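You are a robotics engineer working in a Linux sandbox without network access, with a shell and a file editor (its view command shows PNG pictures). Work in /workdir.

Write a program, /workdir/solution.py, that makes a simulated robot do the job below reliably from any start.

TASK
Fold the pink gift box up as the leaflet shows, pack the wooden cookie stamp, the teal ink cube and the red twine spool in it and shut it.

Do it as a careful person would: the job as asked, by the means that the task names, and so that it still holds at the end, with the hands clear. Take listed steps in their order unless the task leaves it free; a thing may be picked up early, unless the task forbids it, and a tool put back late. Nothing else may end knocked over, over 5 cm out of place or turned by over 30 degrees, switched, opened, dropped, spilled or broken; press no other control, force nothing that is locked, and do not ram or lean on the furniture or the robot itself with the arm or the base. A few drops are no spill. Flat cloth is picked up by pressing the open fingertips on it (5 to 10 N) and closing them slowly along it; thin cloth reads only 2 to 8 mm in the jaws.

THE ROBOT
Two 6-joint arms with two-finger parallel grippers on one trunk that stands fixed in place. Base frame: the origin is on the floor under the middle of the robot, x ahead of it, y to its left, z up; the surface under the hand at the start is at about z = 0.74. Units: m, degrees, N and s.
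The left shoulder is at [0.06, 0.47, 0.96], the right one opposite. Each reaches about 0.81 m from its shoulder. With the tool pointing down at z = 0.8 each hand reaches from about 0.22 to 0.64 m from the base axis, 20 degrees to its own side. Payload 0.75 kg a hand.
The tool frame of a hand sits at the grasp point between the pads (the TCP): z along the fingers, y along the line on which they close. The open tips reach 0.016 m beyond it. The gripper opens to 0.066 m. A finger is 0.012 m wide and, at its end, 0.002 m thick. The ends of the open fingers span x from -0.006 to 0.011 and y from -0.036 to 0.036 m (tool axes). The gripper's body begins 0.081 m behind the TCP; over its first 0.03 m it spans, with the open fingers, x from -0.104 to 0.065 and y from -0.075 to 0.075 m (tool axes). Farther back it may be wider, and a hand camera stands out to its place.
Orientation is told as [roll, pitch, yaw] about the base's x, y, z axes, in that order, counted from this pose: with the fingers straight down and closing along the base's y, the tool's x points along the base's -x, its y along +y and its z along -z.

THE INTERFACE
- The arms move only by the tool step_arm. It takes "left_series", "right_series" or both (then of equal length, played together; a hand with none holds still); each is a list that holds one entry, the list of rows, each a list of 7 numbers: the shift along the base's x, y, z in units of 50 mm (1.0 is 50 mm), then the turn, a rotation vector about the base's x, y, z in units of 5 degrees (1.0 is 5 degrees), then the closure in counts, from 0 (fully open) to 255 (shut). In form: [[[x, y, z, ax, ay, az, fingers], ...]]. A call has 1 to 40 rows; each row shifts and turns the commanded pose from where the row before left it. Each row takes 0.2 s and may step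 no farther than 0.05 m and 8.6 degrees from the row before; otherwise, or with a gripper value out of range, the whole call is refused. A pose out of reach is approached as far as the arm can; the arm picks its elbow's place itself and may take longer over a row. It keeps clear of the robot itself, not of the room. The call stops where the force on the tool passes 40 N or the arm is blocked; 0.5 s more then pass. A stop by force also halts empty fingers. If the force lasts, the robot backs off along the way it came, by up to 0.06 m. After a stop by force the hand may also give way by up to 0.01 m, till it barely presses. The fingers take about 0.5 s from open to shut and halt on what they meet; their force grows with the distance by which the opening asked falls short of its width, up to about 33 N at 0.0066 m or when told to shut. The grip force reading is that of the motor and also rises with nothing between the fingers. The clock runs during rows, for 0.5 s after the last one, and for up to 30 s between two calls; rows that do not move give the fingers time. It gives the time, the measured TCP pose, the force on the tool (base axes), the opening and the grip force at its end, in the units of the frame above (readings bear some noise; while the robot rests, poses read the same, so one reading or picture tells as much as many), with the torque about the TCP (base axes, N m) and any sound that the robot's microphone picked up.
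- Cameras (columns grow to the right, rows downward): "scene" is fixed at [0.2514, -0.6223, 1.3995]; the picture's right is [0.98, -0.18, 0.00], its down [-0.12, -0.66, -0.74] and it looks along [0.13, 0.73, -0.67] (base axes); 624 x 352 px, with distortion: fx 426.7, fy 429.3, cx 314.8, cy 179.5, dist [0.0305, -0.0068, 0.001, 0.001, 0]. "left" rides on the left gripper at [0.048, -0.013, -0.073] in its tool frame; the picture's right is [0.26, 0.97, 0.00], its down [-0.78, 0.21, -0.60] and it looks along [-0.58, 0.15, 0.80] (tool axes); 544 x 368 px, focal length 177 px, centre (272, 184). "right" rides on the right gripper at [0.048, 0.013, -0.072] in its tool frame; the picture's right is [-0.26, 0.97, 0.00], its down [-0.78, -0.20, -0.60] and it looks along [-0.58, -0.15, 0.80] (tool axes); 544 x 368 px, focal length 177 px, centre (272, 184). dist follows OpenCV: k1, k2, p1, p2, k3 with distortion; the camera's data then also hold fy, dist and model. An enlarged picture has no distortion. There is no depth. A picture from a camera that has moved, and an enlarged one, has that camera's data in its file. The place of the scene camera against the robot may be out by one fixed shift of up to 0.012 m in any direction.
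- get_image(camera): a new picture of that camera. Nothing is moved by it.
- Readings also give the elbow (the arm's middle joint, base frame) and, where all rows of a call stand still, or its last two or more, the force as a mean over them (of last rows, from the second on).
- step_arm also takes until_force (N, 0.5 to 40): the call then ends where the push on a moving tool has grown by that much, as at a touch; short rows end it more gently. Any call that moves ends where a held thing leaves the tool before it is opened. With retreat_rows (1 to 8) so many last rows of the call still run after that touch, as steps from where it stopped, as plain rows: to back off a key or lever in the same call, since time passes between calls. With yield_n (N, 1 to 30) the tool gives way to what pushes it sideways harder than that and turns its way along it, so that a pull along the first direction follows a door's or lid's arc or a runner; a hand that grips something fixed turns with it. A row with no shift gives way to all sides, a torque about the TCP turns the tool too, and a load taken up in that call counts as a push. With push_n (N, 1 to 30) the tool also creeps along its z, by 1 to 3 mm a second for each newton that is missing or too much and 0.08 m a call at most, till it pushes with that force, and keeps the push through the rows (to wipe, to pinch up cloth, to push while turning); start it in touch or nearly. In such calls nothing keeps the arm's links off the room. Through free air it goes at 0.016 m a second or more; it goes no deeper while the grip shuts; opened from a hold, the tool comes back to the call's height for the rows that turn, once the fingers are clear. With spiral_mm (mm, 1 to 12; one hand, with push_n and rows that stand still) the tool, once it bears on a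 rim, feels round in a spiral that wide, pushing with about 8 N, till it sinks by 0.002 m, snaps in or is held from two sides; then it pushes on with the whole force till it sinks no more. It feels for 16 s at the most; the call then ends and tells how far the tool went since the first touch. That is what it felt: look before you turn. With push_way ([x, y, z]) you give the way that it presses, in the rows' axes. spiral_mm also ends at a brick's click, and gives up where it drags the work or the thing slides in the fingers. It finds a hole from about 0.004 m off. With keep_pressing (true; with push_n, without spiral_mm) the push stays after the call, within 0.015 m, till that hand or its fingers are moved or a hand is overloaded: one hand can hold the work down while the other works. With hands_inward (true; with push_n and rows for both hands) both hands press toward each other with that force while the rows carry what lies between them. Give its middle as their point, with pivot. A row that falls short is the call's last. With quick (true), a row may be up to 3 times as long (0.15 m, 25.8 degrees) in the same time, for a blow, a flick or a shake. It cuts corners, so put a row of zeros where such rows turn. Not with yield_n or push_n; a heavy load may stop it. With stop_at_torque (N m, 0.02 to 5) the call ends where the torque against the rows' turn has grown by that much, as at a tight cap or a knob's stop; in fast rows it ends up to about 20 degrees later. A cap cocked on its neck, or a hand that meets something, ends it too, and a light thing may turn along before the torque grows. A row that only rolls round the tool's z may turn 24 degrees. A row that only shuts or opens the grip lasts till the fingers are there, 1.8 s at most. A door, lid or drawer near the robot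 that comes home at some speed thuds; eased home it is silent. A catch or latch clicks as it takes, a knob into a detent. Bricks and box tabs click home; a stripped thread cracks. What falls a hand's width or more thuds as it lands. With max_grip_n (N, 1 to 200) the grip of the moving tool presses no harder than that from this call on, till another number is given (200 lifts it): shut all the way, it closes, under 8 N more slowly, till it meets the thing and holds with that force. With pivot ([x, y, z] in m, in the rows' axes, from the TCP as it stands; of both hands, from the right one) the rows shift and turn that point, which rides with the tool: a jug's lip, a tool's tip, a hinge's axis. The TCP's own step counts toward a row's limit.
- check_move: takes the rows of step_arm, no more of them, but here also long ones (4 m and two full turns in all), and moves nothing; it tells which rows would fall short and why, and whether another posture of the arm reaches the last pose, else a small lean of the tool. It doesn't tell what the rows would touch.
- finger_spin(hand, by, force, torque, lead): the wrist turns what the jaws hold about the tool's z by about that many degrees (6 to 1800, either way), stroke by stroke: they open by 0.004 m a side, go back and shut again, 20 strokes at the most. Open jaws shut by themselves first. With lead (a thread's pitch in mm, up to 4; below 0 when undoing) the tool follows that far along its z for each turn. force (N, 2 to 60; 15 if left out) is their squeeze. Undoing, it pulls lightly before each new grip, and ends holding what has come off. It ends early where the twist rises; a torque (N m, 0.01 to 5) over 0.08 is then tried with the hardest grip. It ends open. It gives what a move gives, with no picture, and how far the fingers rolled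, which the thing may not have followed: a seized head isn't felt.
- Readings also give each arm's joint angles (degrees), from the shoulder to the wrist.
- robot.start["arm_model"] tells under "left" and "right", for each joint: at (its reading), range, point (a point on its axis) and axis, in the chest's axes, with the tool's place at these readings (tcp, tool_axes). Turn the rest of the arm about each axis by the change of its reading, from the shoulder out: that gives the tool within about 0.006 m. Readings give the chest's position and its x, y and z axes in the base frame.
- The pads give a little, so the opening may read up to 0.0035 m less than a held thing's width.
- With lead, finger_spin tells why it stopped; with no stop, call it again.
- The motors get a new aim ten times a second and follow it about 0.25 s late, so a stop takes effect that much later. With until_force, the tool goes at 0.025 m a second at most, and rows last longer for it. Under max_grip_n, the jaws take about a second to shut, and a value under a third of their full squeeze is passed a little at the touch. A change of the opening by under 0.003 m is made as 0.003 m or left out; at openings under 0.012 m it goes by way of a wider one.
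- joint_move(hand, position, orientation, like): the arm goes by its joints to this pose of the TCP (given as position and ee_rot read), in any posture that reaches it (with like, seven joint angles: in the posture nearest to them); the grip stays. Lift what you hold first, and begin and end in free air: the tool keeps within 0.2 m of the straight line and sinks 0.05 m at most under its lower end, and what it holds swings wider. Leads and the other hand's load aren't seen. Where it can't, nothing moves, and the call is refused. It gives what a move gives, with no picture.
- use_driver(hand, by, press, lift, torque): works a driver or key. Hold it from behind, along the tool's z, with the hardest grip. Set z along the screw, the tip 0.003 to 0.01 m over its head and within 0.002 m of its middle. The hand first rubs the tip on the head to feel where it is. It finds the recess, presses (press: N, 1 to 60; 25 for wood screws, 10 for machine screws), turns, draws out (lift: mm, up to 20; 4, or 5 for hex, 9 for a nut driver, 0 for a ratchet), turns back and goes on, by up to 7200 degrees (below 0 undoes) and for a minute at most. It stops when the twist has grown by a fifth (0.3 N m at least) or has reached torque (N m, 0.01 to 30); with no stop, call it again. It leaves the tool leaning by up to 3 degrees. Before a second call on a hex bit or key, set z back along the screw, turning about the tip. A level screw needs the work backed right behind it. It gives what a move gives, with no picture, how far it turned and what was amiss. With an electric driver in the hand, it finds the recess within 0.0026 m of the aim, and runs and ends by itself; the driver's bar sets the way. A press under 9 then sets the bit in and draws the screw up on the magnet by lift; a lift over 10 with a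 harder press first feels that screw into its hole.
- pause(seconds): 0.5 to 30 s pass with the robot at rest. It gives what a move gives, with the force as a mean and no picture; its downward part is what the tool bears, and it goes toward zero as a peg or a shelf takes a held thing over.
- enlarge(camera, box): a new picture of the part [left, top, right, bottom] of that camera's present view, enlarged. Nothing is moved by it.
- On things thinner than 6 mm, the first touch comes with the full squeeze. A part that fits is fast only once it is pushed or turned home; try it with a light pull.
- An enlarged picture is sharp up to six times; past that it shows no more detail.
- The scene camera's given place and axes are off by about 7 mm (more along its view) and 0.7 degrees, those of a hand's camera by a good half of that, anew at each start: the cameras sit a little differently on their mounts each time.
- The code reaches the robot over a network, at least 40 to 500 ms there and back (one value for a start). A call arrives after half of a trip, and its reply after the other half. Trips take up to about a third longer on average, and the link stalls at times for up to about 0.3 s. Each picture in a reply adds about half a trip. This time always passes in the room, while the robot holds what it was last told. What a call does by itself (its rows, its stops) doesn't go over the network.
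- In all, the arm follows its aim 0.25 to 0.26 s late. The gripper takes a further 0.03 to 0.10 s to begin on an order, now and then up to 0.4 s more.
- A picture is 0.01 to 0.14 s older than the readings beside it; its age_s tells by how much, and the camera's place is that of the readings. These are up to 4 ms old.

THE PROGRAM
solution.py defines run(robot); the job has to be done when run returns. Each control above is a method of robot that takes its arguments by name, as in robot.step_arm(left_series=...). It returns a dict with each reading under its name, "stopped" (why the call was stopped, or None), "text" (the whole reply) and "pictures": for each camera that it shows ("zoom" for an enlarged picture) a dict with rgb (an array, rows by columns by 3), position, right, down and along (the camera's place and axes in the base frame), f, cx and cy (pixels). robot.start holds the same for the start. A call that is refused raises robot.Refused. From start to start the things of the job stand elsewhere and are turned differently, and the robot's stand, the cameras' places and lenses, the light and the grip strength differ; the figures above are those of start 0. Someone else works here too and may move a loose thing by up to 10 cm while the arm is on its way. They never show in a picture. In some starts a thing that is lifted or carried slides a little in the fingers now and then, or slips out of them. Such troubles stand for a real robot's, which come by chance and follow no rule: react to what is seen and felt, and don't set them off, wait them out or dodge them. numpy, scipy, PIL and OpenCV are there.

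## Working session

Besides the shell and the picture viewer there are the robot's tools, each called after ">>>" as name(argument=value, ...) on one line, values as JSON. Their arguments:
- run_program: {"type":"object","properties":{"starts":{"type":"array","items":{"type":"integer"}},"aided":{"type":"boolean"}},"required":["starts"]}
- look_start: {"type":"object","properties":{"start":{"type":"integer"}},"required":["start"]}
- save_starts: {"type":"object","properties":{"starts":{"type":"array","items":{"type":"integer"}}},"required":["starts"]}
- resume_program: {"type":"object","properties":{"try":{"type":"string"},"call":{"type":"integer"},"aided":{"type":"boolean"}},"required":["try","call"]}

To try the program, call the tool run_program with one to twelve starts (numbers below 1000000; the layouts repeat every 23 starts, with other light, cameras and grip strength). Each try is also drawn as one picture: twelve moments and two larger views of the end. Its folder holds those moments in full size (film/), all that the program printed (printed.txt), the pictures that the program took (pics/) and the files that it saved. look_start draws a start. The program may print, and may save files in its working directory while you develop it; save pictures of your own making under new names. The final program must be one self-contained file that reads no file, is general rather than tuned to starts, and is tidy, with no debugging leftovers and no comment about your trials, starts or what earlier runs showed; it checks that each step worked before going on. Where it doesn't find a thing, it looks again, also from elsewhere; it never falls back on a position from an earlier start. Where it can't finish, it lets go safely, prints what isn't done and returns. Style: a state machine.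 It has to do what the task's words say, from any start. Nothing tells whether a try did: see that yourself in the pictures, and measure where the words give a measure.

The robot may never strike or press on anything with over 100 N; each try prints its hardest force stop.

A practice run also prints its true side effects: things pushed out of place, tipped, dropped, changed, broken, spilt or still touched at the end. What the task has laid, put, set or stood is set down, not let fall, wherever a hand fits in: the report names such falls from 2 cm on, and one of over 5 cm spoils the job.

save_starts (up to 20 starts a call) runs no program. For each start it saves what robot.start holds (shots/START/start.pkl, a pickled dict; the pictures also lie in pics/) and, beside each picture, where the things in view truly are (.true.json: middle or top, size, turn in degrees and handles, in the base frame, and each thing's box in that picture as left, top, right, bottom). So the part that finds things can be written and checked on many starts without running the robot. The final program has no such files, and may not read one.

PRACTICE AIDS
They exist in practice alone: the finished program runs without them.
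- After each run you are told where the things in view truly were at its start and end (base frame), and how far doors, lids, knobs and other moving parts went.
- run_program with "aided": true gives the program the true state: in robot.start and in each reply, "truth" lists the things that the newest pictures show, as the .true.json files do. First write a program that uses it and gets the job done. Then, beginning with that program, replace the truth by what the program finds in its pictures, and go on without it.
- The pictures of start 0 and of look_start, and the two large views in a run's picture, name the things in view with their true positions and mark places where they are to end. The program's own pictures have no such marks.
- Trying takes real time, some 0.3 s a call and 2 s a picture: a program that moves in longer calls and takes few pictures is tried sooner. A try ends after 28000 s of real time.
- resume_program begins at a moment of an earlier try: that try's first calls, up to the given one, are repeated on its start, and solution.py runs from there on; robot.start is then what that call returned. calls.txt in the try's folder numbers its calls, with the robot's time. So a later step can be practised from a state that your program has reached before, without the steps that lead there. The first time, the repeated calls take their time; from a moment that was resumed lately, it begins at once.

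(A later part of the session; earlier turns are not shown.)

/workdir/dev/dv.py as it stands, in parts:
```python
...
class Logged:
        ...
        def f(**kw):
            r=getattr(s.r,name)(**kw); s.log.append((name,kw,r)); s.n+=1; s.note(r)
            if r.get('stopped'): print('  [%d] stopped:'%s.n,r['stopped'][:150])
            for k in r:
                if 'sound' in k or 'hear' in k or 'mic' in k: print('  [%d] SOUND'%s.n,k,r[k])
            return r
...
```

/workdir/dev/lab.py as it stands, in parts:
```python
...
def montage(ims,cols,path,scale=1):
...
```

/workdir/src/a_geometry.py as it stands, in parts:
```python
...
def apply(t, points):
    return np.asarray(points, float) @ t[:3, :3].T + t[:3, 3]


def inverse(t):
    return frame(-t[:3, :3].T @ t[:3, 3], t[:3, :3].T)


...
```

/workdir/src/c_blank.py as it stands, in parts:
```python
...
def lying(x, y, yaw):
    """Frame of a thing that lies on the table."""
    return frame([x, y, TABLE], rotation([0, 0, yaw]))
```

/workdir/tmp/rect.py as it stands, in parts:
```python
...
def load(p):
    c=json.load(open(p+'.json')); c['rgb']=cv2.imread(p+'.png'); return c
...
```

```bash
cd /workdir; ls -la . src dev ckpt; ls runs
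```

```text
.:
total 48
drwxr-xr-x 10 agent agent 4096 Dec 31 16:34 .
drwxr-xr-x 22 root  root  4096 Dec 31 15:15 ..
drwxr-xr-x  2 agent agent 4096 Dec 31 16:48 ckpt
drwxr-xr-x  3 agent agent 4096 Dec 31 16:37 dev
drwxr-xr-x  2 agent agent 4096 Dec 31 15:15 pics
drwxr-xr-x 12 agent agent 4096 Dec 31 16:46 runs
drwxr-xr-x 22 agent agent 4096 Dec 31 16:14 shots
-rw-r--r--  1 agent agent 2231 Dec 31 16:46 solution.py
drwxr-xr-x  2 agent agent 4096 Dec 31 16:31 src
drwxr-xr-x  3 agent agent 4096 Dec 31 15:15 start0
drwxr-xr-x  2 agent agent 4096 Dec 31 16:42 tmp

ckpt:
total 1976
drwxr-xr-x  2 agent agent   4096 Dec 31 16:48 .
drwxr-xr-x 10 agent agent   4096 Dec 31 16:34 ..
-rw-r--r--  1 agent agent 667850 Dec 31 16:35 cal1.pkl
-rw-r--r--  1 agent agent 667918 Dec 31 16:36 e1.pkl
-rw-r--r--  1 agent agent 668237 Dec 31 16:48 e2.pkl

dev:
total 36
drwxr-xr-x  3 agent agent 4096 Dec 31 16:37 .
drwxr-xr-x 10 agent agent 4096 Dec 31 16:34 ..
drwxr-xr-x  2 agent agent 4096 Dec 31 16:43 __pycache__
-rw-r--r--  1 agent agent 4169 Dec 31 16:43 dv.py
-rw-r--r--  1 agent agent 4665 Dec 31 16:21 lab.py
-rw-r--r--  1 agent agent  475 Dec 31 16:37 show.py
-rw-r--r--  1 agent agent 2861 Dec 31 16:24 vis0.py

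src:
total 36
drwxr-xr-x  2 agent agent 4096 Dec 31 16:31 .
drwxr-xr-x 10 agent agent 4096 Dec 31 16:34 ..
-rw-r--r--  1 agent agent 2057 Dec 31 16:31 a_geometry.py
-rw-r--r--  1 agent agent 5645 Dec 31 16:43 b_arm.py
-rw-r--r--  1 agent agent 1658 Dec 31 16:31 c_blank.py
-rw-r--r--  1 agent agent 5684 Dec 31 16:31 d_vision.py
-rw-r--r--  1 agent agent 3141 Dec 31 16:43 e_motion.py
002_start1
003_start7
004_start7
005_start7
006_start1
007_start1
008_start1
009_start1
010_start1
011_start1
```

```bash
cd /workdir; cat src/a_geometry.py src/b_arm.py src/c_blank.py
```

```text
import time

import cv2
import numpy as np
from scipy.ndimage import map_coordinates
from scipy.spatial.transform import Rotation

MM = 0.001
TABLE = 0.74
CARD = 0.003
SIDES = ("left", "right")
X, Y, Z = np.eye(3)
DOWN = np.diag([-1.0, 1.0, -1.0])          # tool axes with the fingers straight down
TIP = np.array([0.0025, 0.0, 0.016])       # middle of the fingertips in the tool frame
OPEN_GAP = 0.066


def unit(v):
    v = np.asarray(v, float)
    return v / np.linalg.norm(v)


def cross(a, b):
    a, b = np.asarray(a, float), np.asarray(b, float)
    return a[..., [1, 2, 0]] * b[..., [2, 0, 1]] - a[..., [2, 0, 1]] * b[..., [1, 2, 0]]


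def rotation(v):
    """Matrix of a rotation vector."""
    x, y, z = v
    angle = (x * x + y * y + z * z) ** 0.5
    if angle < 1e-12:
        return np.eye(3)
    k = np.array([[0, -z, y], [z, 0, -x], [-y, x, 0]]) / angle
    return np.eye(3) + np.sin(angle) * k + (1 - np.cos(angle)) * k @ k


def turn(axis, degrees):
    return rotation(np.asarray(axis, float) * np.radians(degrees))


def rotvec(matrix):
    return Rotation.from_matrix(matrix).as_rotvec()


def frame(position=(0, 0, 0), axes=None):
    t = np.eye(4)
    t[:3, 3] = position
    if axes is not None:
        t[:3, :3] = axes
    return t


def apply(t, points):
    return np.asarray(points, float) @ t[:3, :3].T + t[:3, 3]


def inverse(t):
    return frame(-t[:3, :3].T @ t[:3, 3], t[:3, :3].T)


def blend(a, b, share):
    step = rotvec(b[:3, :3] @ a[:3, :3].T)
    return frame(a[:3, 3] + share * (b[:3, 3] - a[:3, 3]), rotation(share * step) @ a[:3, :3])


def apart(a, b):
    """Distance (m) and angle (degrees) between two frames."""
    cosine = (np.trace(a[:3, :3].T @ b[:3, :3]) - 1) / 2
    return np.linalg.norm(a[:3, 3] - b[:3, 3]), np.degrees(np.arccos(np.clip(cosine, -1, 1)))


def tool_axes(along, closing):
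    """Tool axes with the fingers pointing along one direction and closing near another."""
    z = unit(along)
    y = unit(closing - np.dot(closing, z) * z)
    return np.column_stack([cross(y, z), y, z])


class Chain:
    """Kinematics of one arm, up to the middle of its fingertips."""

    JOINTS = [0, 1, 3, 4, 5, 6]

    def __init__(self, start, side):
        model = start["arm_model"][side]
        chest = np.array(start["chest position"])
        self.rest = np.radians(model["at"])[self.JOINTS]
        self.limits = np.radians(model["range"])[self.JOINTS]
        self.points = np.array(model["point"])[self.JOINTS] + chest
        self.axes = np.array([unit(model["axis"][j]) for j in self.JOINTS])
        axes = Rotation.from_matrix(np.array(model["tool_axes"]).T).as_matrix()
        self.tip = frame(np.array(model["tcp"]) + chest, axes) @ frame(TIP)

    def links(self, q):
        """Tip frame, and each joint's point and axis."""
        r, t = np.eye(3), np.zeros(3)
        points, axes = np.empty((6, 3)), np.empty((6, 3))
        for j in range(6):
            points[j], axes[j] = r @ self.points[j] + t, r @ self.axes[j]
            r = r @ rotation(self.axes[j] * (q[j] - self.rest[j]))
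            t = points[j] - r @ self.points[j]
        return frame(t, r) @ self.tip, points, axes

    def forward(self, q):
        return self.links(q)[0]

    def jacobian(self, q):
        pose, points, axes = self.links(q)
        return pose, np.vstack([cross(axes, pose[:3, 3] - points).T, axes.T])

    def droop(self, q):
        """How far the arm's own weight pulls each joint past its command."""
        pose, points, axes = self.links(q)
        weights = [(1, 0.79, 0.3 * points[1] + 0.7 * points[2]), (2, 0.32, (points[2] + points[3]) / 2),
                   (3, 0.41, (points[3] + points[4]) / 2), (4, 0.12, points[4]),
                   (5, 0.6, apply(pose, [-0.015, 0, -0.115]))]
        torque = sum(cross(at - points, -9.81 * mass * Z) * (np.arange(6) <= last)[:, None]
                     for last, mass, at in weights)
        return (torque * axes).sum(1) * np.radians([0, 0.145, 0.19, 0.8, 0.8, 0])

    def solve(self, goal, q):
        """Joint angles nearest to q for a tip frame, and what is still missing (m)."""
        weights = np.array([1, 1, 1, 0.3, 0.3, 0.3])
        for _ in range(40):
            pose, jac = self.jacobian(q)
            miss = np.r_[goal[:3, 3] - pose[:3, 3], rotvec(goal[:3, :3] @ pose[:3, :3].T)] * weights
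            if np.abs(miss).max() < 5e-6:
                break
            jac = jac * weights[:, None]
            step = np.linalg.solve(jac.T @ jac + 1e-5 * np.eye(6), jac.T @ miss)
            q = np.clip(q + step * min(1, 0.4 / np.abs(step).max()), *self.limits.T)
        return q, np.linalg.norm(miss)


class Arm:
    """One arm: its calibration, its commanded pose and the play of its joints."""

    FRICTION = np.radians([0.2, 0.58, 0.45, 0.15, 0.1, 0.22])
    STIFFNESS = np.array([100, 390, 300, 60, 70, 20])

    def __init__(self, start, side):
        self.side = side
        self.chain = Chain(start, side)
        self.offset = np.zeros(6)              # true joint angles less the readings
        self.mount = np.zeros(6)               # shift and turn of the camera on its mount
        self.read(start)
        self.command = frame(self.chain.forward(self.q - self.chain.droop(self.q))[:3, 3], DOWN)
        self.sag = np.zeros(6)                 # lead of the command that the model misses
        self.sense = np.zeros(6)               # which way each joint last went
        self.aim = self.q + self.offset
        self.strain = np.zeros(6)
        self.push = np.zeros(3)
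        self.grip = 0

    def read(self, reply):
        angles = Rotation.from_euler("xyz", reply[self.side + "_ee_rot"], degrees=True)
        self.reading = frame(reply[self.side + "_position"], angles.as_matrix() @ DOWN) @ frame(TIP)
        coarse = np.radians(reply[self.side + "_joint angles"])[Chain.JOINTS]
        pose, jac = self.chain.jacobian(coarse)
        miss = self.reading[:3, 3] - pose[:3, 3]
        self.q = coarse + jac[:3].T @ np.linalg.solve(jac[:3] @ jac[:3].T + 1e-4 * np.eye(3), miss)
        self.gap = reply[self.side + "_finger_gap"]
        self.force = np.array(reply[self.side + "_ft_force"])

    @property
    def pose(self):
        """Where the fingertips truly are."""
        return self.chain.forward(self.q + self.offset)

    @property
    def target(self):
        """Where the fingertips were last sent."""
        return self.chain.forward(self.aim)

    def row(self, aim, grip, push):
        """The step_arm row for these true joint angles, this closure and this force on the work."""
        strain = self.chain.jacobian(aim)[1][:3].T @ push / self.STIFFNESS
        moved = aim + strain - self.aim - self.strain
        self.sense = np.clip(self.sense + moved / np.radians(0.06), -1, 1)
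        self.aim, self.strain, self.grip, self.push = aim, strain, grip, push
        lead = self.sag + strain + self.sense * self.FRICTION - self.chain.droop(aim)
        goal = self.chain.forward(aim - self.offset + lead)
        old, new = self.command @ frame(-TIP), goal @ frame(-TIP)
        self.command = goal
        shift = (new[:3, 3] - old[:3, 3]) / 0.05
        spin = np.degrees(rotvec(new[:3, :3] @ old[:3, :3].T)) / 5
        return [float(v) for v in np.r_[shift, spin]] + [int(round(grip))]

    def learn_sag(self, share):
        """After a move through free air, take up what the joints still lack."""
        self.sag += share * (self.aim - self.offset - self.q)

    def restart(self):
        """After a stop the command is the reading."""
        self.command = self.reading
        self.aim = self.q + self.offset
        self.sense, self.strain, self.push = np.zeros(6), np.zeros(6), np.zeros(3)


def mirrored(half):
    return half + [(x, -y) for x, y in half[::-1] if y != 0]


HALF_OUTLINE = [
    (-111.8, 0), (-113.1, 5), (-116.8, 8.6), (-121.7, 9.8), (-121.7, 90), (-119.5, 90), (-118.2, 120),
    (-104, 145), (-66.3, 145), (-61.5, 140.5), (-61, 93), (-59.5, 95), (-59.8, 157.5), (-56, 157.5),
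    (-53.3, 224), (-42.5, 224), (-40, 226.6), (-22, 226.6), (-19.5, 224), (19.5, 224), (22, 226.6),
    (40, 226.6), (42.5, 224), (53.3, 224), (56, 157.5), (59.8, 157.5), (59.5, 95), (61, 93),
    (61.5, 140.5), (66.3, 145), (104, 145), (118.2, 120), (119.5, 92), (122, 90), (124.5, 84),
    (126.5, 93), (130, 100.8), (140.4, 113.6), (154.3, 125.3), (172.5, 137), (211, 137), (230, 84),
    (238, 84), (238, 78.7), (272, 78.7), (282, 77), (290, 71), (294, 63), (295, 55), (295, 0)]
OUTLINE = np.array(mirrored(HALF_OUTLINE)) * MM


def outline_samples(step=0.005):
    """Points along the flat blank's top edge, with their outward normals."""
    points, normals = [], []
    for a, b in zip(OUTLINE, np.roll(OUTLINE, -1, 0)):
        length = np.linalg.norm(b - a)
        in_slit = max(abs(abs(a[0]) - 0.0605), abs(abs(b[0]) - 0.0605)) < 0.002
        if length < step or in_slit:
            continue
        count = int(length / step)
        for share in (np.arange(count) + 0.5) / count:
            points.append([*(a + share * (b - a)), CARD])
            normals.append([(a - b)[1] / length, (b - a)[0] / length, 0])
    return np.array(points), np.array(normals)


EDGE_POINTS, EDGE_NORMALS = outline_samples()


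def lying(x, y, yaw):
    """Frame of a thing that lies on the table."""
    return frame([x, y, TABLE], rotation([0, 0, yaw]))
```

```bash
cd /workdir; cat src/d_vision.py src/e_motion.py dev/dv.py solution.py
```

```text
class View:
    """A picture with its camera; a hand's view keeps the arm's reading for later correction."""

    def __init__(self, picture, arm=None):
        self.rgb = picture["rgb"].astype(np.float32)
        self.focal = np.array([picture["f"], picture.get("fy", picture["f"])])
        self.centre = np.array([picture["cx"], picture["cy"]]) - 0.5
        self.dist = picture.get("dist", np.zeros(5))
        axes = np.column_stack([picture["right"], picture["down"], picture["along"]])
        self.given = frame(picture["position"], Rotation.from_matrix(axes).as_matrix())
        self.pose = self.given
        self.arm = arm
        if arm:
            self.q, self.gap = arm.q.copy(), arm.gap
            self.seat = inverse(arm.chain.forward(self.q)) @ self.given
            self.pose = self.corrected(arm.offset, arm.mount)

    def corrected(self, offset, mount):
        seat = frame(self.seat[:3, 3] + mount[:3], rotation(mount[3:]) @ self.seat[:3, :3])
        return self.arm.chain.forward(self.q + offset) @ seat

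    def project(self, points, pose=None):
        """Pixels and depths of points in the base frame."""
        pose = self.pose if pose is None else pose
        local = (points - pose[:3, 3]) @ pose[:3, :3]
        flat = local[..., :2] / np.maximum(local[..., 2:], 1e-3)
        r2 = np.minimum((flat ** 2).sum(-1, keepdims=True), 2.0)
        flat = flat * (1 + self.dist[0] * r2 + self.dist[1] * r2 ** 2)
        return self.centre + self.focal * flat, local[..., 2]

    def sample(self, image, pixels):
        return map_coordinates(image, [pixels[..., 1], pixels[..., 0]], order=1, cval=np.nan)


def find_outline(view, pose, box, reach):
    """Where the flat blank's edge shows within reach pixels of where it is expected."""
    points, normals = apply(box, EDGE_POINTS), EDGE_NORMALS @ box[:3, :3].T
    pixels, depth = view.project(points, pose)
    along = view.project(points + 1e-4 * cross(Z, normals), pose)[0] - pixels
    out = np.column_stack([along[:, 1], -along[:, 0]])
    out /= np.linalg.norm(out, axis=1, keepdims=True) + 1e-12
    out *= np.sign(((view.project(points + 1e-4 * normals, pose)[0] - pixels) * out).sum(1))[:, None]
    steps = np.arange(-reach - 3, reach + 3.01, 0.5)
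    line = pixels[:, None] + out[:, None] * steps[:, None]
    pink = view.sample(view.rgb[..., 0] - view.rgb[..., 1], line)
    red = view.sample(view.rgb[..., 0], line)
    at = np.nan_to_num(pink[:, 4:-8] - pink[:, 8:-4]).argmax(1) + 6
    rows = np.arange(len(points))[:, None]
    window = pink[rows, at[:, None] + np.arange(-5, 6)]
    inner, outer = window[:, :1], window[:, -1:]
    shift = steps[at] + (np.clip((window - outer) / (inner - outer + 1e-6), -0.1, 1.1).sum(1) - 5.5) / 2
    lit = np.minimum(red[rows[:, 0], at + 6], red[rows[:, 0], at - 5]) > 0.6 * np.nanmax(red, initial=1) * 0.8
    good = (depth > 0.02) & ((inner - outer)[:, 0] > 20) & lit & np.isfinite(shift)
    return np.flatnonzero(good), (pixels + out * shift[:, None])[good], out[good]


def robust_fit(residuals, start, spread, scale, rounds=6, prior=None):
    """Gauss-Newton with outlier weights and a prior of the given spread."""
    x = np.array(start, float)
    prior = x.copy() if prior is None else prior
    for _ in range(rounds):
        miss = residuals(x)
        jac = np.column_stack([(residuals(x + 1e-5 * e) - miss) / 1e-5 for e in np.eye(len(x))])
        weight = 1 / (1 + (miss / scale) ** 2) / scale ** 2
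        normal = jac.T @ (jac * weight[:, None]) + np.diag(1 / spread ** 2)
        x -= np.linalg.solve(normal, jac.T @ (weight * miss) + (x - prior) / spread ** 2)
    return x


def lock_on(view, box):
    """Edge matches of one view, found by letting its camera drift toward the blank."""
    x = np.zeros(6)

    def pose(x):
        return frame(view.pose[:3, 3] + x[:3], rotation(x[3:]) @ view.pose[:3, :3])

    for reach in (24, 14, 7, 3):
        index, pixels, out = find_outline(view, pose(x), box, reach)
        if len(index) < 25:
            return None
        points = apply(box, EDGE_POINTS[index])

        def misses(x):
            return ((view.project(points, pose(x))[0] - pixels) * out).sum(1)

        x = robust_fit(misses, x, np.r_[[0.004] * 3, [0.03] * 3], max(0.5, reach / 4), 4, np.zeros(6))
    return (index, pixels, out) if np.median(np.abs(misses(x))) < 0.5 else None


def calibrate(arms, views, place):
    """Fit joint offsets, camera mounts and the blank's place to views of the flat blank."""
    found = [(view, lock_on(view, lying(*place))) for view in views]
    found = [(view, match) for view, match in found if match]
    slot = {arm.side: 3 + 13 * k for k, arm in enumerate(arms)}
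    x = np.concatenate([place] + [np.r_[arm.offset, arm.mount, 0] for arm in arms])
    prior = np.r_[place, np.zeros(13 * len(arms))]
    per_arm = np.r_[np.radians([0.5, 0.5, 0.5, 2, 2, 2]), [0.004] * 3, np.radians([0.4] * 3), 0.5]
    spread = np.concatenate([[0.05, 0.05, 0.2]] + [per_arm] * len(arms))

    def misses(x):
        box, parts = lying(*x[:3]), []
        for view, (index, pixels, out) in found:
            own = x[slot[view.arm.side]:]
            seen = view.project(apply(box, EDGE_POINTS[index]), view.corrected(own[:6], own[6:12]))[0]
            parts.append(((seen - pixels) * out).sum(1) + own[12])
        return np.concatenate(parts)

    for scale in (8, 2, 0.8):
        x = robust_fit(misses, x, spread, scale, 3, prior)
    for arm in arms:
        own = x[slot[arm.side]:]
        arm.aim = arm.aim + own[:6] - arm.offset
        arm.offset, arm.mount = own[:6].copy(), own[6:12].copy()
    return x[:3], np.median(np.abs(misses(x))), [view for view, _ in found]


class Trouble(Exception):
    """A step did not work."""


def closure(gap):
    return 255 * (1 - np.clip(gap / OPEN_GAP, 0, 1))


class Body:
    """Both arms and the cameras."""

    def __init__(self, robot):
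        self.robot = robot
        self.arms = {side: Arm(robot.start, side) for side in SIDES}
        self.left, self.right = self.arms["left"], self.arms["right"]

    def call(self, name, **arguments):
        reply = getattr(self.robot, name)(**arguments)
        if "left_position" in reply:
            for arm in self.arms.values():
                arm.read(reply)
        return reply

    def look(self, camera):
        return View(self.call("get_image", camera=camera)["pictures"][camera], self.arms.get(camera))

    def trace(self, arm, poses, speed, gap=None, push=(0, 0, 0), start=None):
        """Joint angles and closures, one a row, along straight lines through the poses."""
        q = arm.aim if start is None else start
        here, path = arm.chain.forward(q), []
        grip = arm.grip if gap is None else closure(gap)
        for pose in poses:
            distance, angle = apart(here, pose)
            count = int(np.ceil(max(distance / (0.2 * speed), angle / min(6.5, 15 + 150 * speed), 1e-6)))
            for k in range(1, count + 1):
                q, miss = arm.chain.solve(blend(here, pose, k / count), q)
                if miss > 0.002:
                    raise Trouble(f"the {arm.side} hand does not reach {np.round(pose[:3, 3], 3)}")
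                path.append((q, grip, np.array(push, float)))
            here = pose
        return path

    def play(self, paths, **options):
        """Run joint paths, given by arm; tells why it was stopped, if it was."""
        length = max(len(path) for path in paths.values())
        for first in range(0, length, 40):
            rows = range(first, min(first + 40, length))
            series = {arm.side + "_series": [[arm.row(*path[min(k, len(path) - 1)]) for k in rows]]
                      for arm, path in paths.items()}
            reply = self.call("step_arm", **series, **options)
            if reply["stopped"]:
                for arm in paths:
                    arm.restart()
                return reply["stopped"]
        return None

    def move(self, arm, poses, speed=0.1, gap=None, push=(0, 0, 0), **options):
        return self.play({arm: self.trace(arm, poses, speed, gap, push)}, **options)

    def press(self, arm, force, rows=3):
        """Bear on whatever the fingertips touch with this force."""
        shares = np.arange(1, rows + 1) / rows
        return self.play({arm: [(arm.aim, arm.grip, arm.push + s * (force - arm.push)) for s in shares]})

    def settle(self, arm, within=0.0008, tries=3):
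        """In free air, close in on the last target."""
        for _ in range(tries):
            if apart(arm.pose, arm.target)[0] < within:
                break
            lack = arm.aim - arm.offset - arm.q
            arm.learn_sag(0.7)
            arm.sense = np.where(np.abs(lack) > np.radians(0.12), np.sign(lack), arm.sense)
            self.play({arm: [(arm.aim, arm.grip, arm.push)] * 2})


"""Development harness: loads the source parts, logs calls."""
import glob, pickle, sys, os
for _f in sorted(glob.glob('/workdir/src/[a-x]_*.py')): exec(compile(open(_f).read(),_f,'exec'))
from lab import montage
np.set_printoptions(precision=2,suppress=True,linewidth=200)
SHORT=lambda n:n.replace('pink gift box ','').replace('pink gift box','box').replace('left ','L').replace('right ','R').replace(' wall','').replace(' ','_')
class Logged:
    def __init__(s,robot): s.r=robot; s.start=robot.start; s.Refused=robot.Refused; s.log=[('start',{},robot.start)]; s.T={}; s.n=0; s.note(robot.start)
    def note(s,r):
        s.seen={SHORT(t['name']):t for t in r.get('truth',[])}; s.T.update(s.seen)
    def __getattr__(s,name):
        def f(**kw):
            r=getattr(s.r,name)(**kw); s.log.append((name,kw,r)); s.n+=1; s.note(r)
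            if r.get('stopped'): print('  [%d] stopped:'%s.n,r['stopped'][:150])
            for k in r:
                if 'sound' in k or 'hear' in k or 'mic' in k: print('  [%d] SOUND'%s.n,k,r[k])
            return r
        return f
    def angles(s): return ' '.join('%s=%.1f'%(n,t['now']) for n,t in s.seen.items() if 'now' in t and abs(t['now'])>.25)+(' | box %s yaw %.0f tilt %s'%(s.seen['box']['centre'],s.seen['box']['yaw']+90,s.seen['box']['tilt']) if 'box' in s.seen else '')
    def save(s): pickle.dump(s.log,open('log.pkl','wb'))
def zoom_at(B,sc,P,size):
    v=View(sc); (u,w_),d=v.project(np.array(P,float)); w=size*v.focal[0]/d/2; h=w*352/624
    u=np.clip(u,w,624-w); w_=np.clip(w_,h,352-h)
    return B.call('enlarge',camera='scene',box=[float(x) for x in(u-w,w_-h,u+w,w_+h)])['pictures']['zoom']
def pics(run,sel=None):
    log=pickle.load(open(run+'/log.pkl','rb'))
    return [p['rgb'] for l in log[1:] for k,p in l[2].get('pictures',{}).items() if sel is None or k in sel]
def lastrun(): return sorted(glob.glob('/workdir/runs/*'))[-1]
os.makedirs('/workdir/ckpt',exist_ok=True)
def checkpoint(name,R,B,**extra):
    pickle.dump((B.arms,extra,R.n,R.T),open('/workdir/ckpt/%s.pkl'%name,'wb')); print('CKPT',name,os.path.basename(os.getcwd()),R.n)
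def restore(name,robot):
    R=Logged(robot); arms,extra,R.n,T=pickle.load(open('/workdir/ckpt/%s.pkl'%name,'rb')); R.T={**T,**R.T}
    B=Body.__new__(Body); B.robot=R; B.arms=arms; B.left,B.right=arms['left'],arms['right']
    for a in arms.values():
        if not hasattr(a,'strain'): a.strain=np.zeros(6); a.push=np.zeros(3)
    return R,B,extra
def hand(box,p,az,tilt,roll=0):
    """tip at p (mm, box frame, z from table); body leans toward azimuth az by tilt; roll 0: closing line in the lean plane."""
    return box@frame(np.array(p,float)*MM,turn(Z,az)@turn(Y,tilt)@turn(Z,roll-90)@DOWN)
def finger(T,gap,which=1):
    """pose such that the finger at tool y=which*gap/2 has its inner tip edge at T."""
    return T@frame([0,-which*gap/2,0])
def rel(box,arm): return apply(inverse(box),arm.pose[:3,3])*1e3
def cal_quick(R,B):
    b=R.T['box']; place=np.array([*b['centre'][:2],np.radians(b['yaw']+90)]); box=lying(*place); views=[]
    B.move(B.left,[frame([.33,.35,.95],DOWN)],.2)
    for arm,sg in((B.right,-1),(B.left,1)):
        E=[]
        for (x,y,z,yaw,tx,ty) in [(0,60,180,-45,0,0),(0,90,130,-90,10,0),(30,100,110,-20,-30,0),(60,120,150,-120,-20,10),(-10,60,100,30,-20,0),(50,150,90,-70,-45,0),(0,80,120,10,0,-25),(80,60,140,-60,-15,25)]:
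            if sg<0: y+=20; tx-=12
            T=box@frame(np.array([x,sg*y,z])*MM,turn(X,sg*tx)@turn(Y,ty)@turn(Z,sg*yaw)@DOWN)
            try: B.move(arm,[T],.15)
            except Trouble as e: continue
            B.call('pause',seconds=.5); views.append(B.look(arm.side)); E.append((arm.pose-arm.target)[:3,3])
        arm.command[:3,3]+=np.mean(E,0); print('err',np.mean(E,0)*1e3,np.std(E,0)*1e3)
        B.move(arm,[frame([.35,sg*.3,.95],DOWN)],.2)
    place,med,used=calibrate([B.left,B.right],views,place); print(place*[1e3,1e3,57.3],med,len(used))
    return place
def true_box(R,place0,b0):
    b=R.T['box']; 
    if 'Lfront_ear' in R.seen and 0: pass
    return lying(place0[0]+b['centre'][0]-b0['centre'][0],place0[1]+b['centre'][1]-b0['centre'][1],place0[2]+np.radians(b['yaw']-b0['yaw']))
import sys; sys.path.insert(0,'/workdir/dev')
from dv import *
def run(robot):
    R,B,E=restore('cal1',robot); place,sc=E['place'],E['sc']; b0=R.T['box']
    try:
        box=lying(*place); L,Rt=B.left,B.right
        B.move(Rt,[hand(box,(0,-40,80),-110,30,180),hand(box,(0,-40,12),-110,30,180)],.12,gap=0)
        B.move(Rt,[hand(box,(0,-40,3.5),-110,30,180)],.02); B.press(Rt,-14*Z)
        ang=lambda:R.angles().split('|')[0]
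        for name,x,h,Ln,fp_,angs in (('Lback_ear',85,90,55,6,(5,15,25,35,45)),('Louter',0,93,131,7,(5,10,15,20,25,30))):
            t=20;g=.04
            box=true_box(R,place,b0); inw=-box[:3,1]
            F=lambda y,z,t=t:finger(hand(box,(x,y,z),90,t),g,1)
            fp=lambda:apply(inverse(box)@L.pose,[0,L.gap/2,0])*1e3
            z0=.7; e=h+Ln
            B.move(L,[F(e+12,80),F(e+4,8)],.1,gap=g); B.move(L,[F(e+3,z0+.5)],.02); B.press(L,-2*Z); B.look('left')
            B.move(L,[F(e,z0)],.005,push=-1*Z+inw*fp_); print(fp(),L.force,ang())
            for a in np.radians(angs):
                k=1 if Ln<100 else 1-.35*a*a
                B.move(L,[F(h+k*Ln*np.cos(a),z0+k*Ln*np.sin(a))],.012,push=(inw*np.cos(a)-Z*np.sin(a))*fp_); print('%.0f'%np.degrees(a),fp(),L.force,ang())
            zoom_at(B,sc,apply(box,[x*MM,.17,.03]),.25); B.look('left')
            p=fp(); B.move(L,[F(p[1]+15,p[2]+15)],.03); print('released',ang()); B.call('pause',seconds=3); print('later',R.angles())
            if name=='Lback_ear':
                for top in (70,90,110,130):
                    a0=np.radians(R.T[name]['now'])
                    B.move(L,[F(e+15,70),F(e+10,5)],.1); 
                    P=lambda a,r=48:(h+r*np.cos(a)+1.5*np.sin(a),1.5+r*np.sin(a)-1.5*np.cos(a))
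                    aa=np.arange(a0-.15,np.radians(top)+.01,.1); aa[-1]=np.radians(top)
                    B.move(L,[F(*P(a),t=np.clip(115-np.degrees(a),20,45)) for a in aa],.04); print(top,fp(),ang())
                    B.move(L,[F(*P(a),t=np.clip(115-np.degrees(a),20,45)) for a in aa[::-1]],.05); print('  released',ang())
                    if top==110: checkpoint('e2',R,B,place=place,sc=sc)
                B.call('pause',seconds=20); print('later',R.angles()); B.move(L,[F(e+20,60)],.1)
    finally: R.save()
```

View /workdir/start0/pics/000_scene.png

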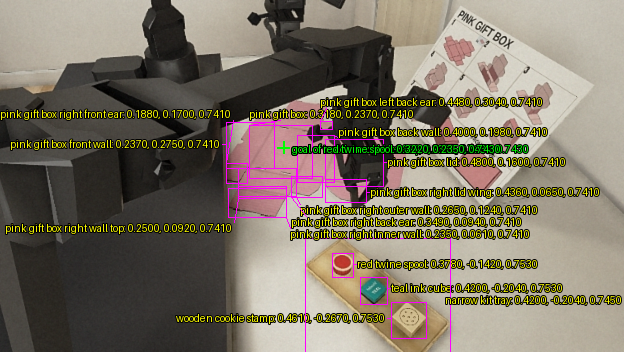

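```bash
cd /workdir; python3 -c "
import json
t=json.load(open('shots/1/'+[f for f in __import__('os').listdir('shots/1') if f.endswith('true.json')][0])) if any(f.endswith('true.json') for f in __import__('os').listdir('shots/1')) else None
print(__import__('os').listdir('shots/1'))
"; ls shots/1/pics; ls tmp pics; cat dev/show.py; head -c 2500 shots/1/pics/000_scene.true.json
```

```text
['start.pkl', 'pics']
000_left.json
000_left.png
000_left.true.json
000_right.json
000_right.png
000_right.true.json
000_scene.json
000_scene.png
000_scene.true.json
pics:

tmp:
D.pkl
a.png
b.png
cal1.pkl
rect.py
rect2.py
sheet0.png
sheet1.png
t1.py
t2.py
t3.py
t4.py
t5.py
t6.py
t7.py
import sys; sys.path.insert(0,'/workdir/dev')
from dv import *
# usage: show.py cams idx cols scale [run]
a=sys.argv[1:]; run=a[4] if len(a)>4 else lastrun()
ims=pics(run,a[0].split(',')); print(len(ims),'pictures')
if len(a)>1 and a[1]!='all': ims=[ims[int(i)] for i in a[1].split(',')] if ':' not in a[1] else eval('ims[%s]'%a[1])
montage([(255*(i/255)**.75).astype(np.uint8) for i in ims],int(a[2]) if len(a)>2 else 3,'/workdir/tmp/a.png',float(a[3]) if len(a)>3 else .7)
{"time_s": 0.0, "things": [{"name": "pink gift box", "centre": [0.297, 0.128, 0.741], "size": [0.186, 0.118, 0.003], "yaw": -98.0, "tilt": 0, "foot_top_z": [0.74, 0.743], "box": [243, 174, 327, 248]}, {"name": "wooden cookie stamp", "centre": [0.381, -0.301, 0.753], "size": [0.04, 0.04, 0.019], "yaw": 43.0, "tilt": 0, "foot_top_z": [0.744, 0.763], "box": [445, 277, 470, 299]}, {"name": "pink gift box inside", "top": [0.301, 0.127, 0.743], "size": [0.142, 0.091], "yaw": -98.0}, {"name": "teal ink cube", "centre": [0.329, -0.246, 0.753], "size": [0.034, 0.034, 0.018], "yaw": 43.0, "tilt": 0, "foot_top_z": [0.744, 0.762], "box": [413, 281, 432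, 300]}, {"name": "red twine spool", "centre": [0.278, -0.192, 0.753], "size": [0.038, 0.038, 0.019], "yaw": 43.0, "tilt": 0, "foot_top_z": [0.744, 0.763], "box": [378, 281, 397, 302]}, {"name": "narrow kit tray", "centre": [0.329, -0.246, 0.745], "size": [0.1, 0.25, 0.01], "yaw": 43.0, "tilt": 0, "foot_top_z": [0.74, 0.75], "box": [361, 266, 486, 319]}, {"name": "pink gift box right inner wall", "centre": [0.27, -0.065, 0.741], "handles": [[0.267, -0.088, 0.741]], "moves": "turns", "axis": [-0.99, 0.14, 0.0], "pivot": [0.275, -0.034, 0.741], "now": 0.0, "shut_open": [90.0, 0.0], "box": [311, 238, 365, 286]}, {"name": "pink gift box right outer wall", "centre": [0.28, 0.004, 0.741], "moves": "turns", "axis": [-0.99, 0.14, 0.0], "pivot": [0.284, 0.035, 0.741], "now": -0.0, "shut_open": [90.0, 0.0], "box": [290, 219, 346, 267]}, {"name": "pink gift box right wall top", "centre": [0.275, -0.031, 0.741], "moves": "turns", "axis": [-0.99, 0.14, 0.0], "pivot": [0.276, -0.027, 0.741], "now": 0.0, "shut_open": [90.0, 0.0], "box": [309, 236, 347, 267]}, {"name": "pink gift box right back ear", "centre": [0.37, 0.0, 0.741], "handles": [[0.363, -0.02, 0.741]], "moves": "turns", "axis": [-0.99, 0.14, 0.0], "pivot": [0.375, 0.026, 0.741], "now": 0.0, "shut_open": [90.0, 0.0], "box": [327, 204, 355, 231]}, {"name": "pink gift box right front ear", "centre": [0.193, 0.025, 0.741], "handles": [[0.194, 0.004, 0.741]], "moves": "turns", "axis": [-0.99, 0.14, 0.0], "pivot": [0.195, 0.051, 0.741], "now": -0.0, "shut_open": [90.0, 0.0], "box": [284, 247, 303, 266]}, {"name": "pink gift box back wall", "centre": [0.387, 0.115, 0.741], "moves": "turns", "axis": [-0.14, -0.99, 0.0], "pivot": [0.356, 0.119, 0.741], "now": -0.0, "shut_open": [90.0, 0.0], "box": [281, 162, 345, 218]}, {"name": "pink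 gift box front wall", "centre": [0.208, 0.14, 0.
```

```bash
cd /workdir; cat > tmp/lay.py <<'E'
import sys; sys.path.insert(0,'/workdir/dev')
from dv import *
import json
ims=[];names=set()
for s in range(20):
    T={}
    for c in('scene','left','right'):
        for t in json.load(open(f'shots/{s}/pics/000_{c}.true.json'))['things']: T[t['name']]=t
    names|=set(T)
    im=np.full((420,380,3),255,np.uint8)
    P=lambda p:np.int32(np.c_[190-np.atleast_2d(p)[:,1]*300,330-np.atleast_2d(p)[:,0]*300])
    b=T['pink gift box']; box=lying(*b['centre'][:2],np.radians(b['yaw']+90))
    cv2.fillPoly(im,[P(apply(box,np.c_[OUTLINE,0*OUTLINE[:,0]]))],(230,150,170))
    cv2.polylines(im,[P(apply(box,np.array([[59,93,0],[-59,93,0],[-59,-93,0],[59,-93,0]])*MM))],1,(0,0,0))
    t=T.get('narrow kit tray')
    if t:
        tr=lying(*t['centre'][:2],np.radians(t['yaw'])); cv2.fillPoly(im,[P(apply(tr,np.array([[50,125,0],[-50,125,0],[-50,-125,0],[50,-125,0]])*MM))],(200,170,90))
    for sg in(1,-1):
        for r in(.58,.71): cv2.circle(im,tuple(P([.06,sg*.47])[0].tolist()),int(r*300),(0,0,255) if sg>0 else(0,150,0))
    cv2.line(im,(0,285),(380,285),(0,0,0))
    cv2.putText(im,f"{s}: {b['centre'][0]:.2f} {b['centre'][1]:.2f} {b['yaw']+90:.0f}",(5,110),0,.6,(0,0,0),2)
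    ims.append(im[90:320,40:340].copy()); cv2.putText(ims[-1],f"{s}: {b['centre'][0]:.2f} {b['centre'][1]:.2f} {b['yaw']+90:.0f}",(100,222),0,.6,(0,0,0),2)
    if s==1:
        for n,t in T.items():
            if 'handles' in t: print(n,apply(inverse(box),t['handles'])*1e3)
print(names)
montage(ims,5,'tmp/a.png',1)
E
python3 tmp/lay.py
```

```text
pink gift box right inner wall [[   0.35 -218.07    1.  ]]
pink gift box right back ear [[  85.96 -137.37    1.  ]]
pink gift box right front ear [[ -84.74 -137.13    1.  ]]
pink gift box right lid wing [[ 192.75 -128.42    1.  ]]
{'pink gift box left back ear', 'narrow kit tray', 'pink gift box right outer wall', 'pink gift box front wall', 'teal ink cube', 'red twine spool', 'pink gift box right wall top', 'pink gift box right front ear', 'pink gift box right lid wing', 'pink gift box left lid wing', 'pink gift box right back ear', 'pink gift box back wall', 'pink gift box lid', 'pink gift box left wall top', 'wooden cookie stamp', 'pink gift box right inner wall', 'pink gift box left inner wall', 'pink gift box', 'pink gift box tuck flap', 'pink gift box left outer wall', 'pink gift box left front ear', 'pink gift box inside'}
```

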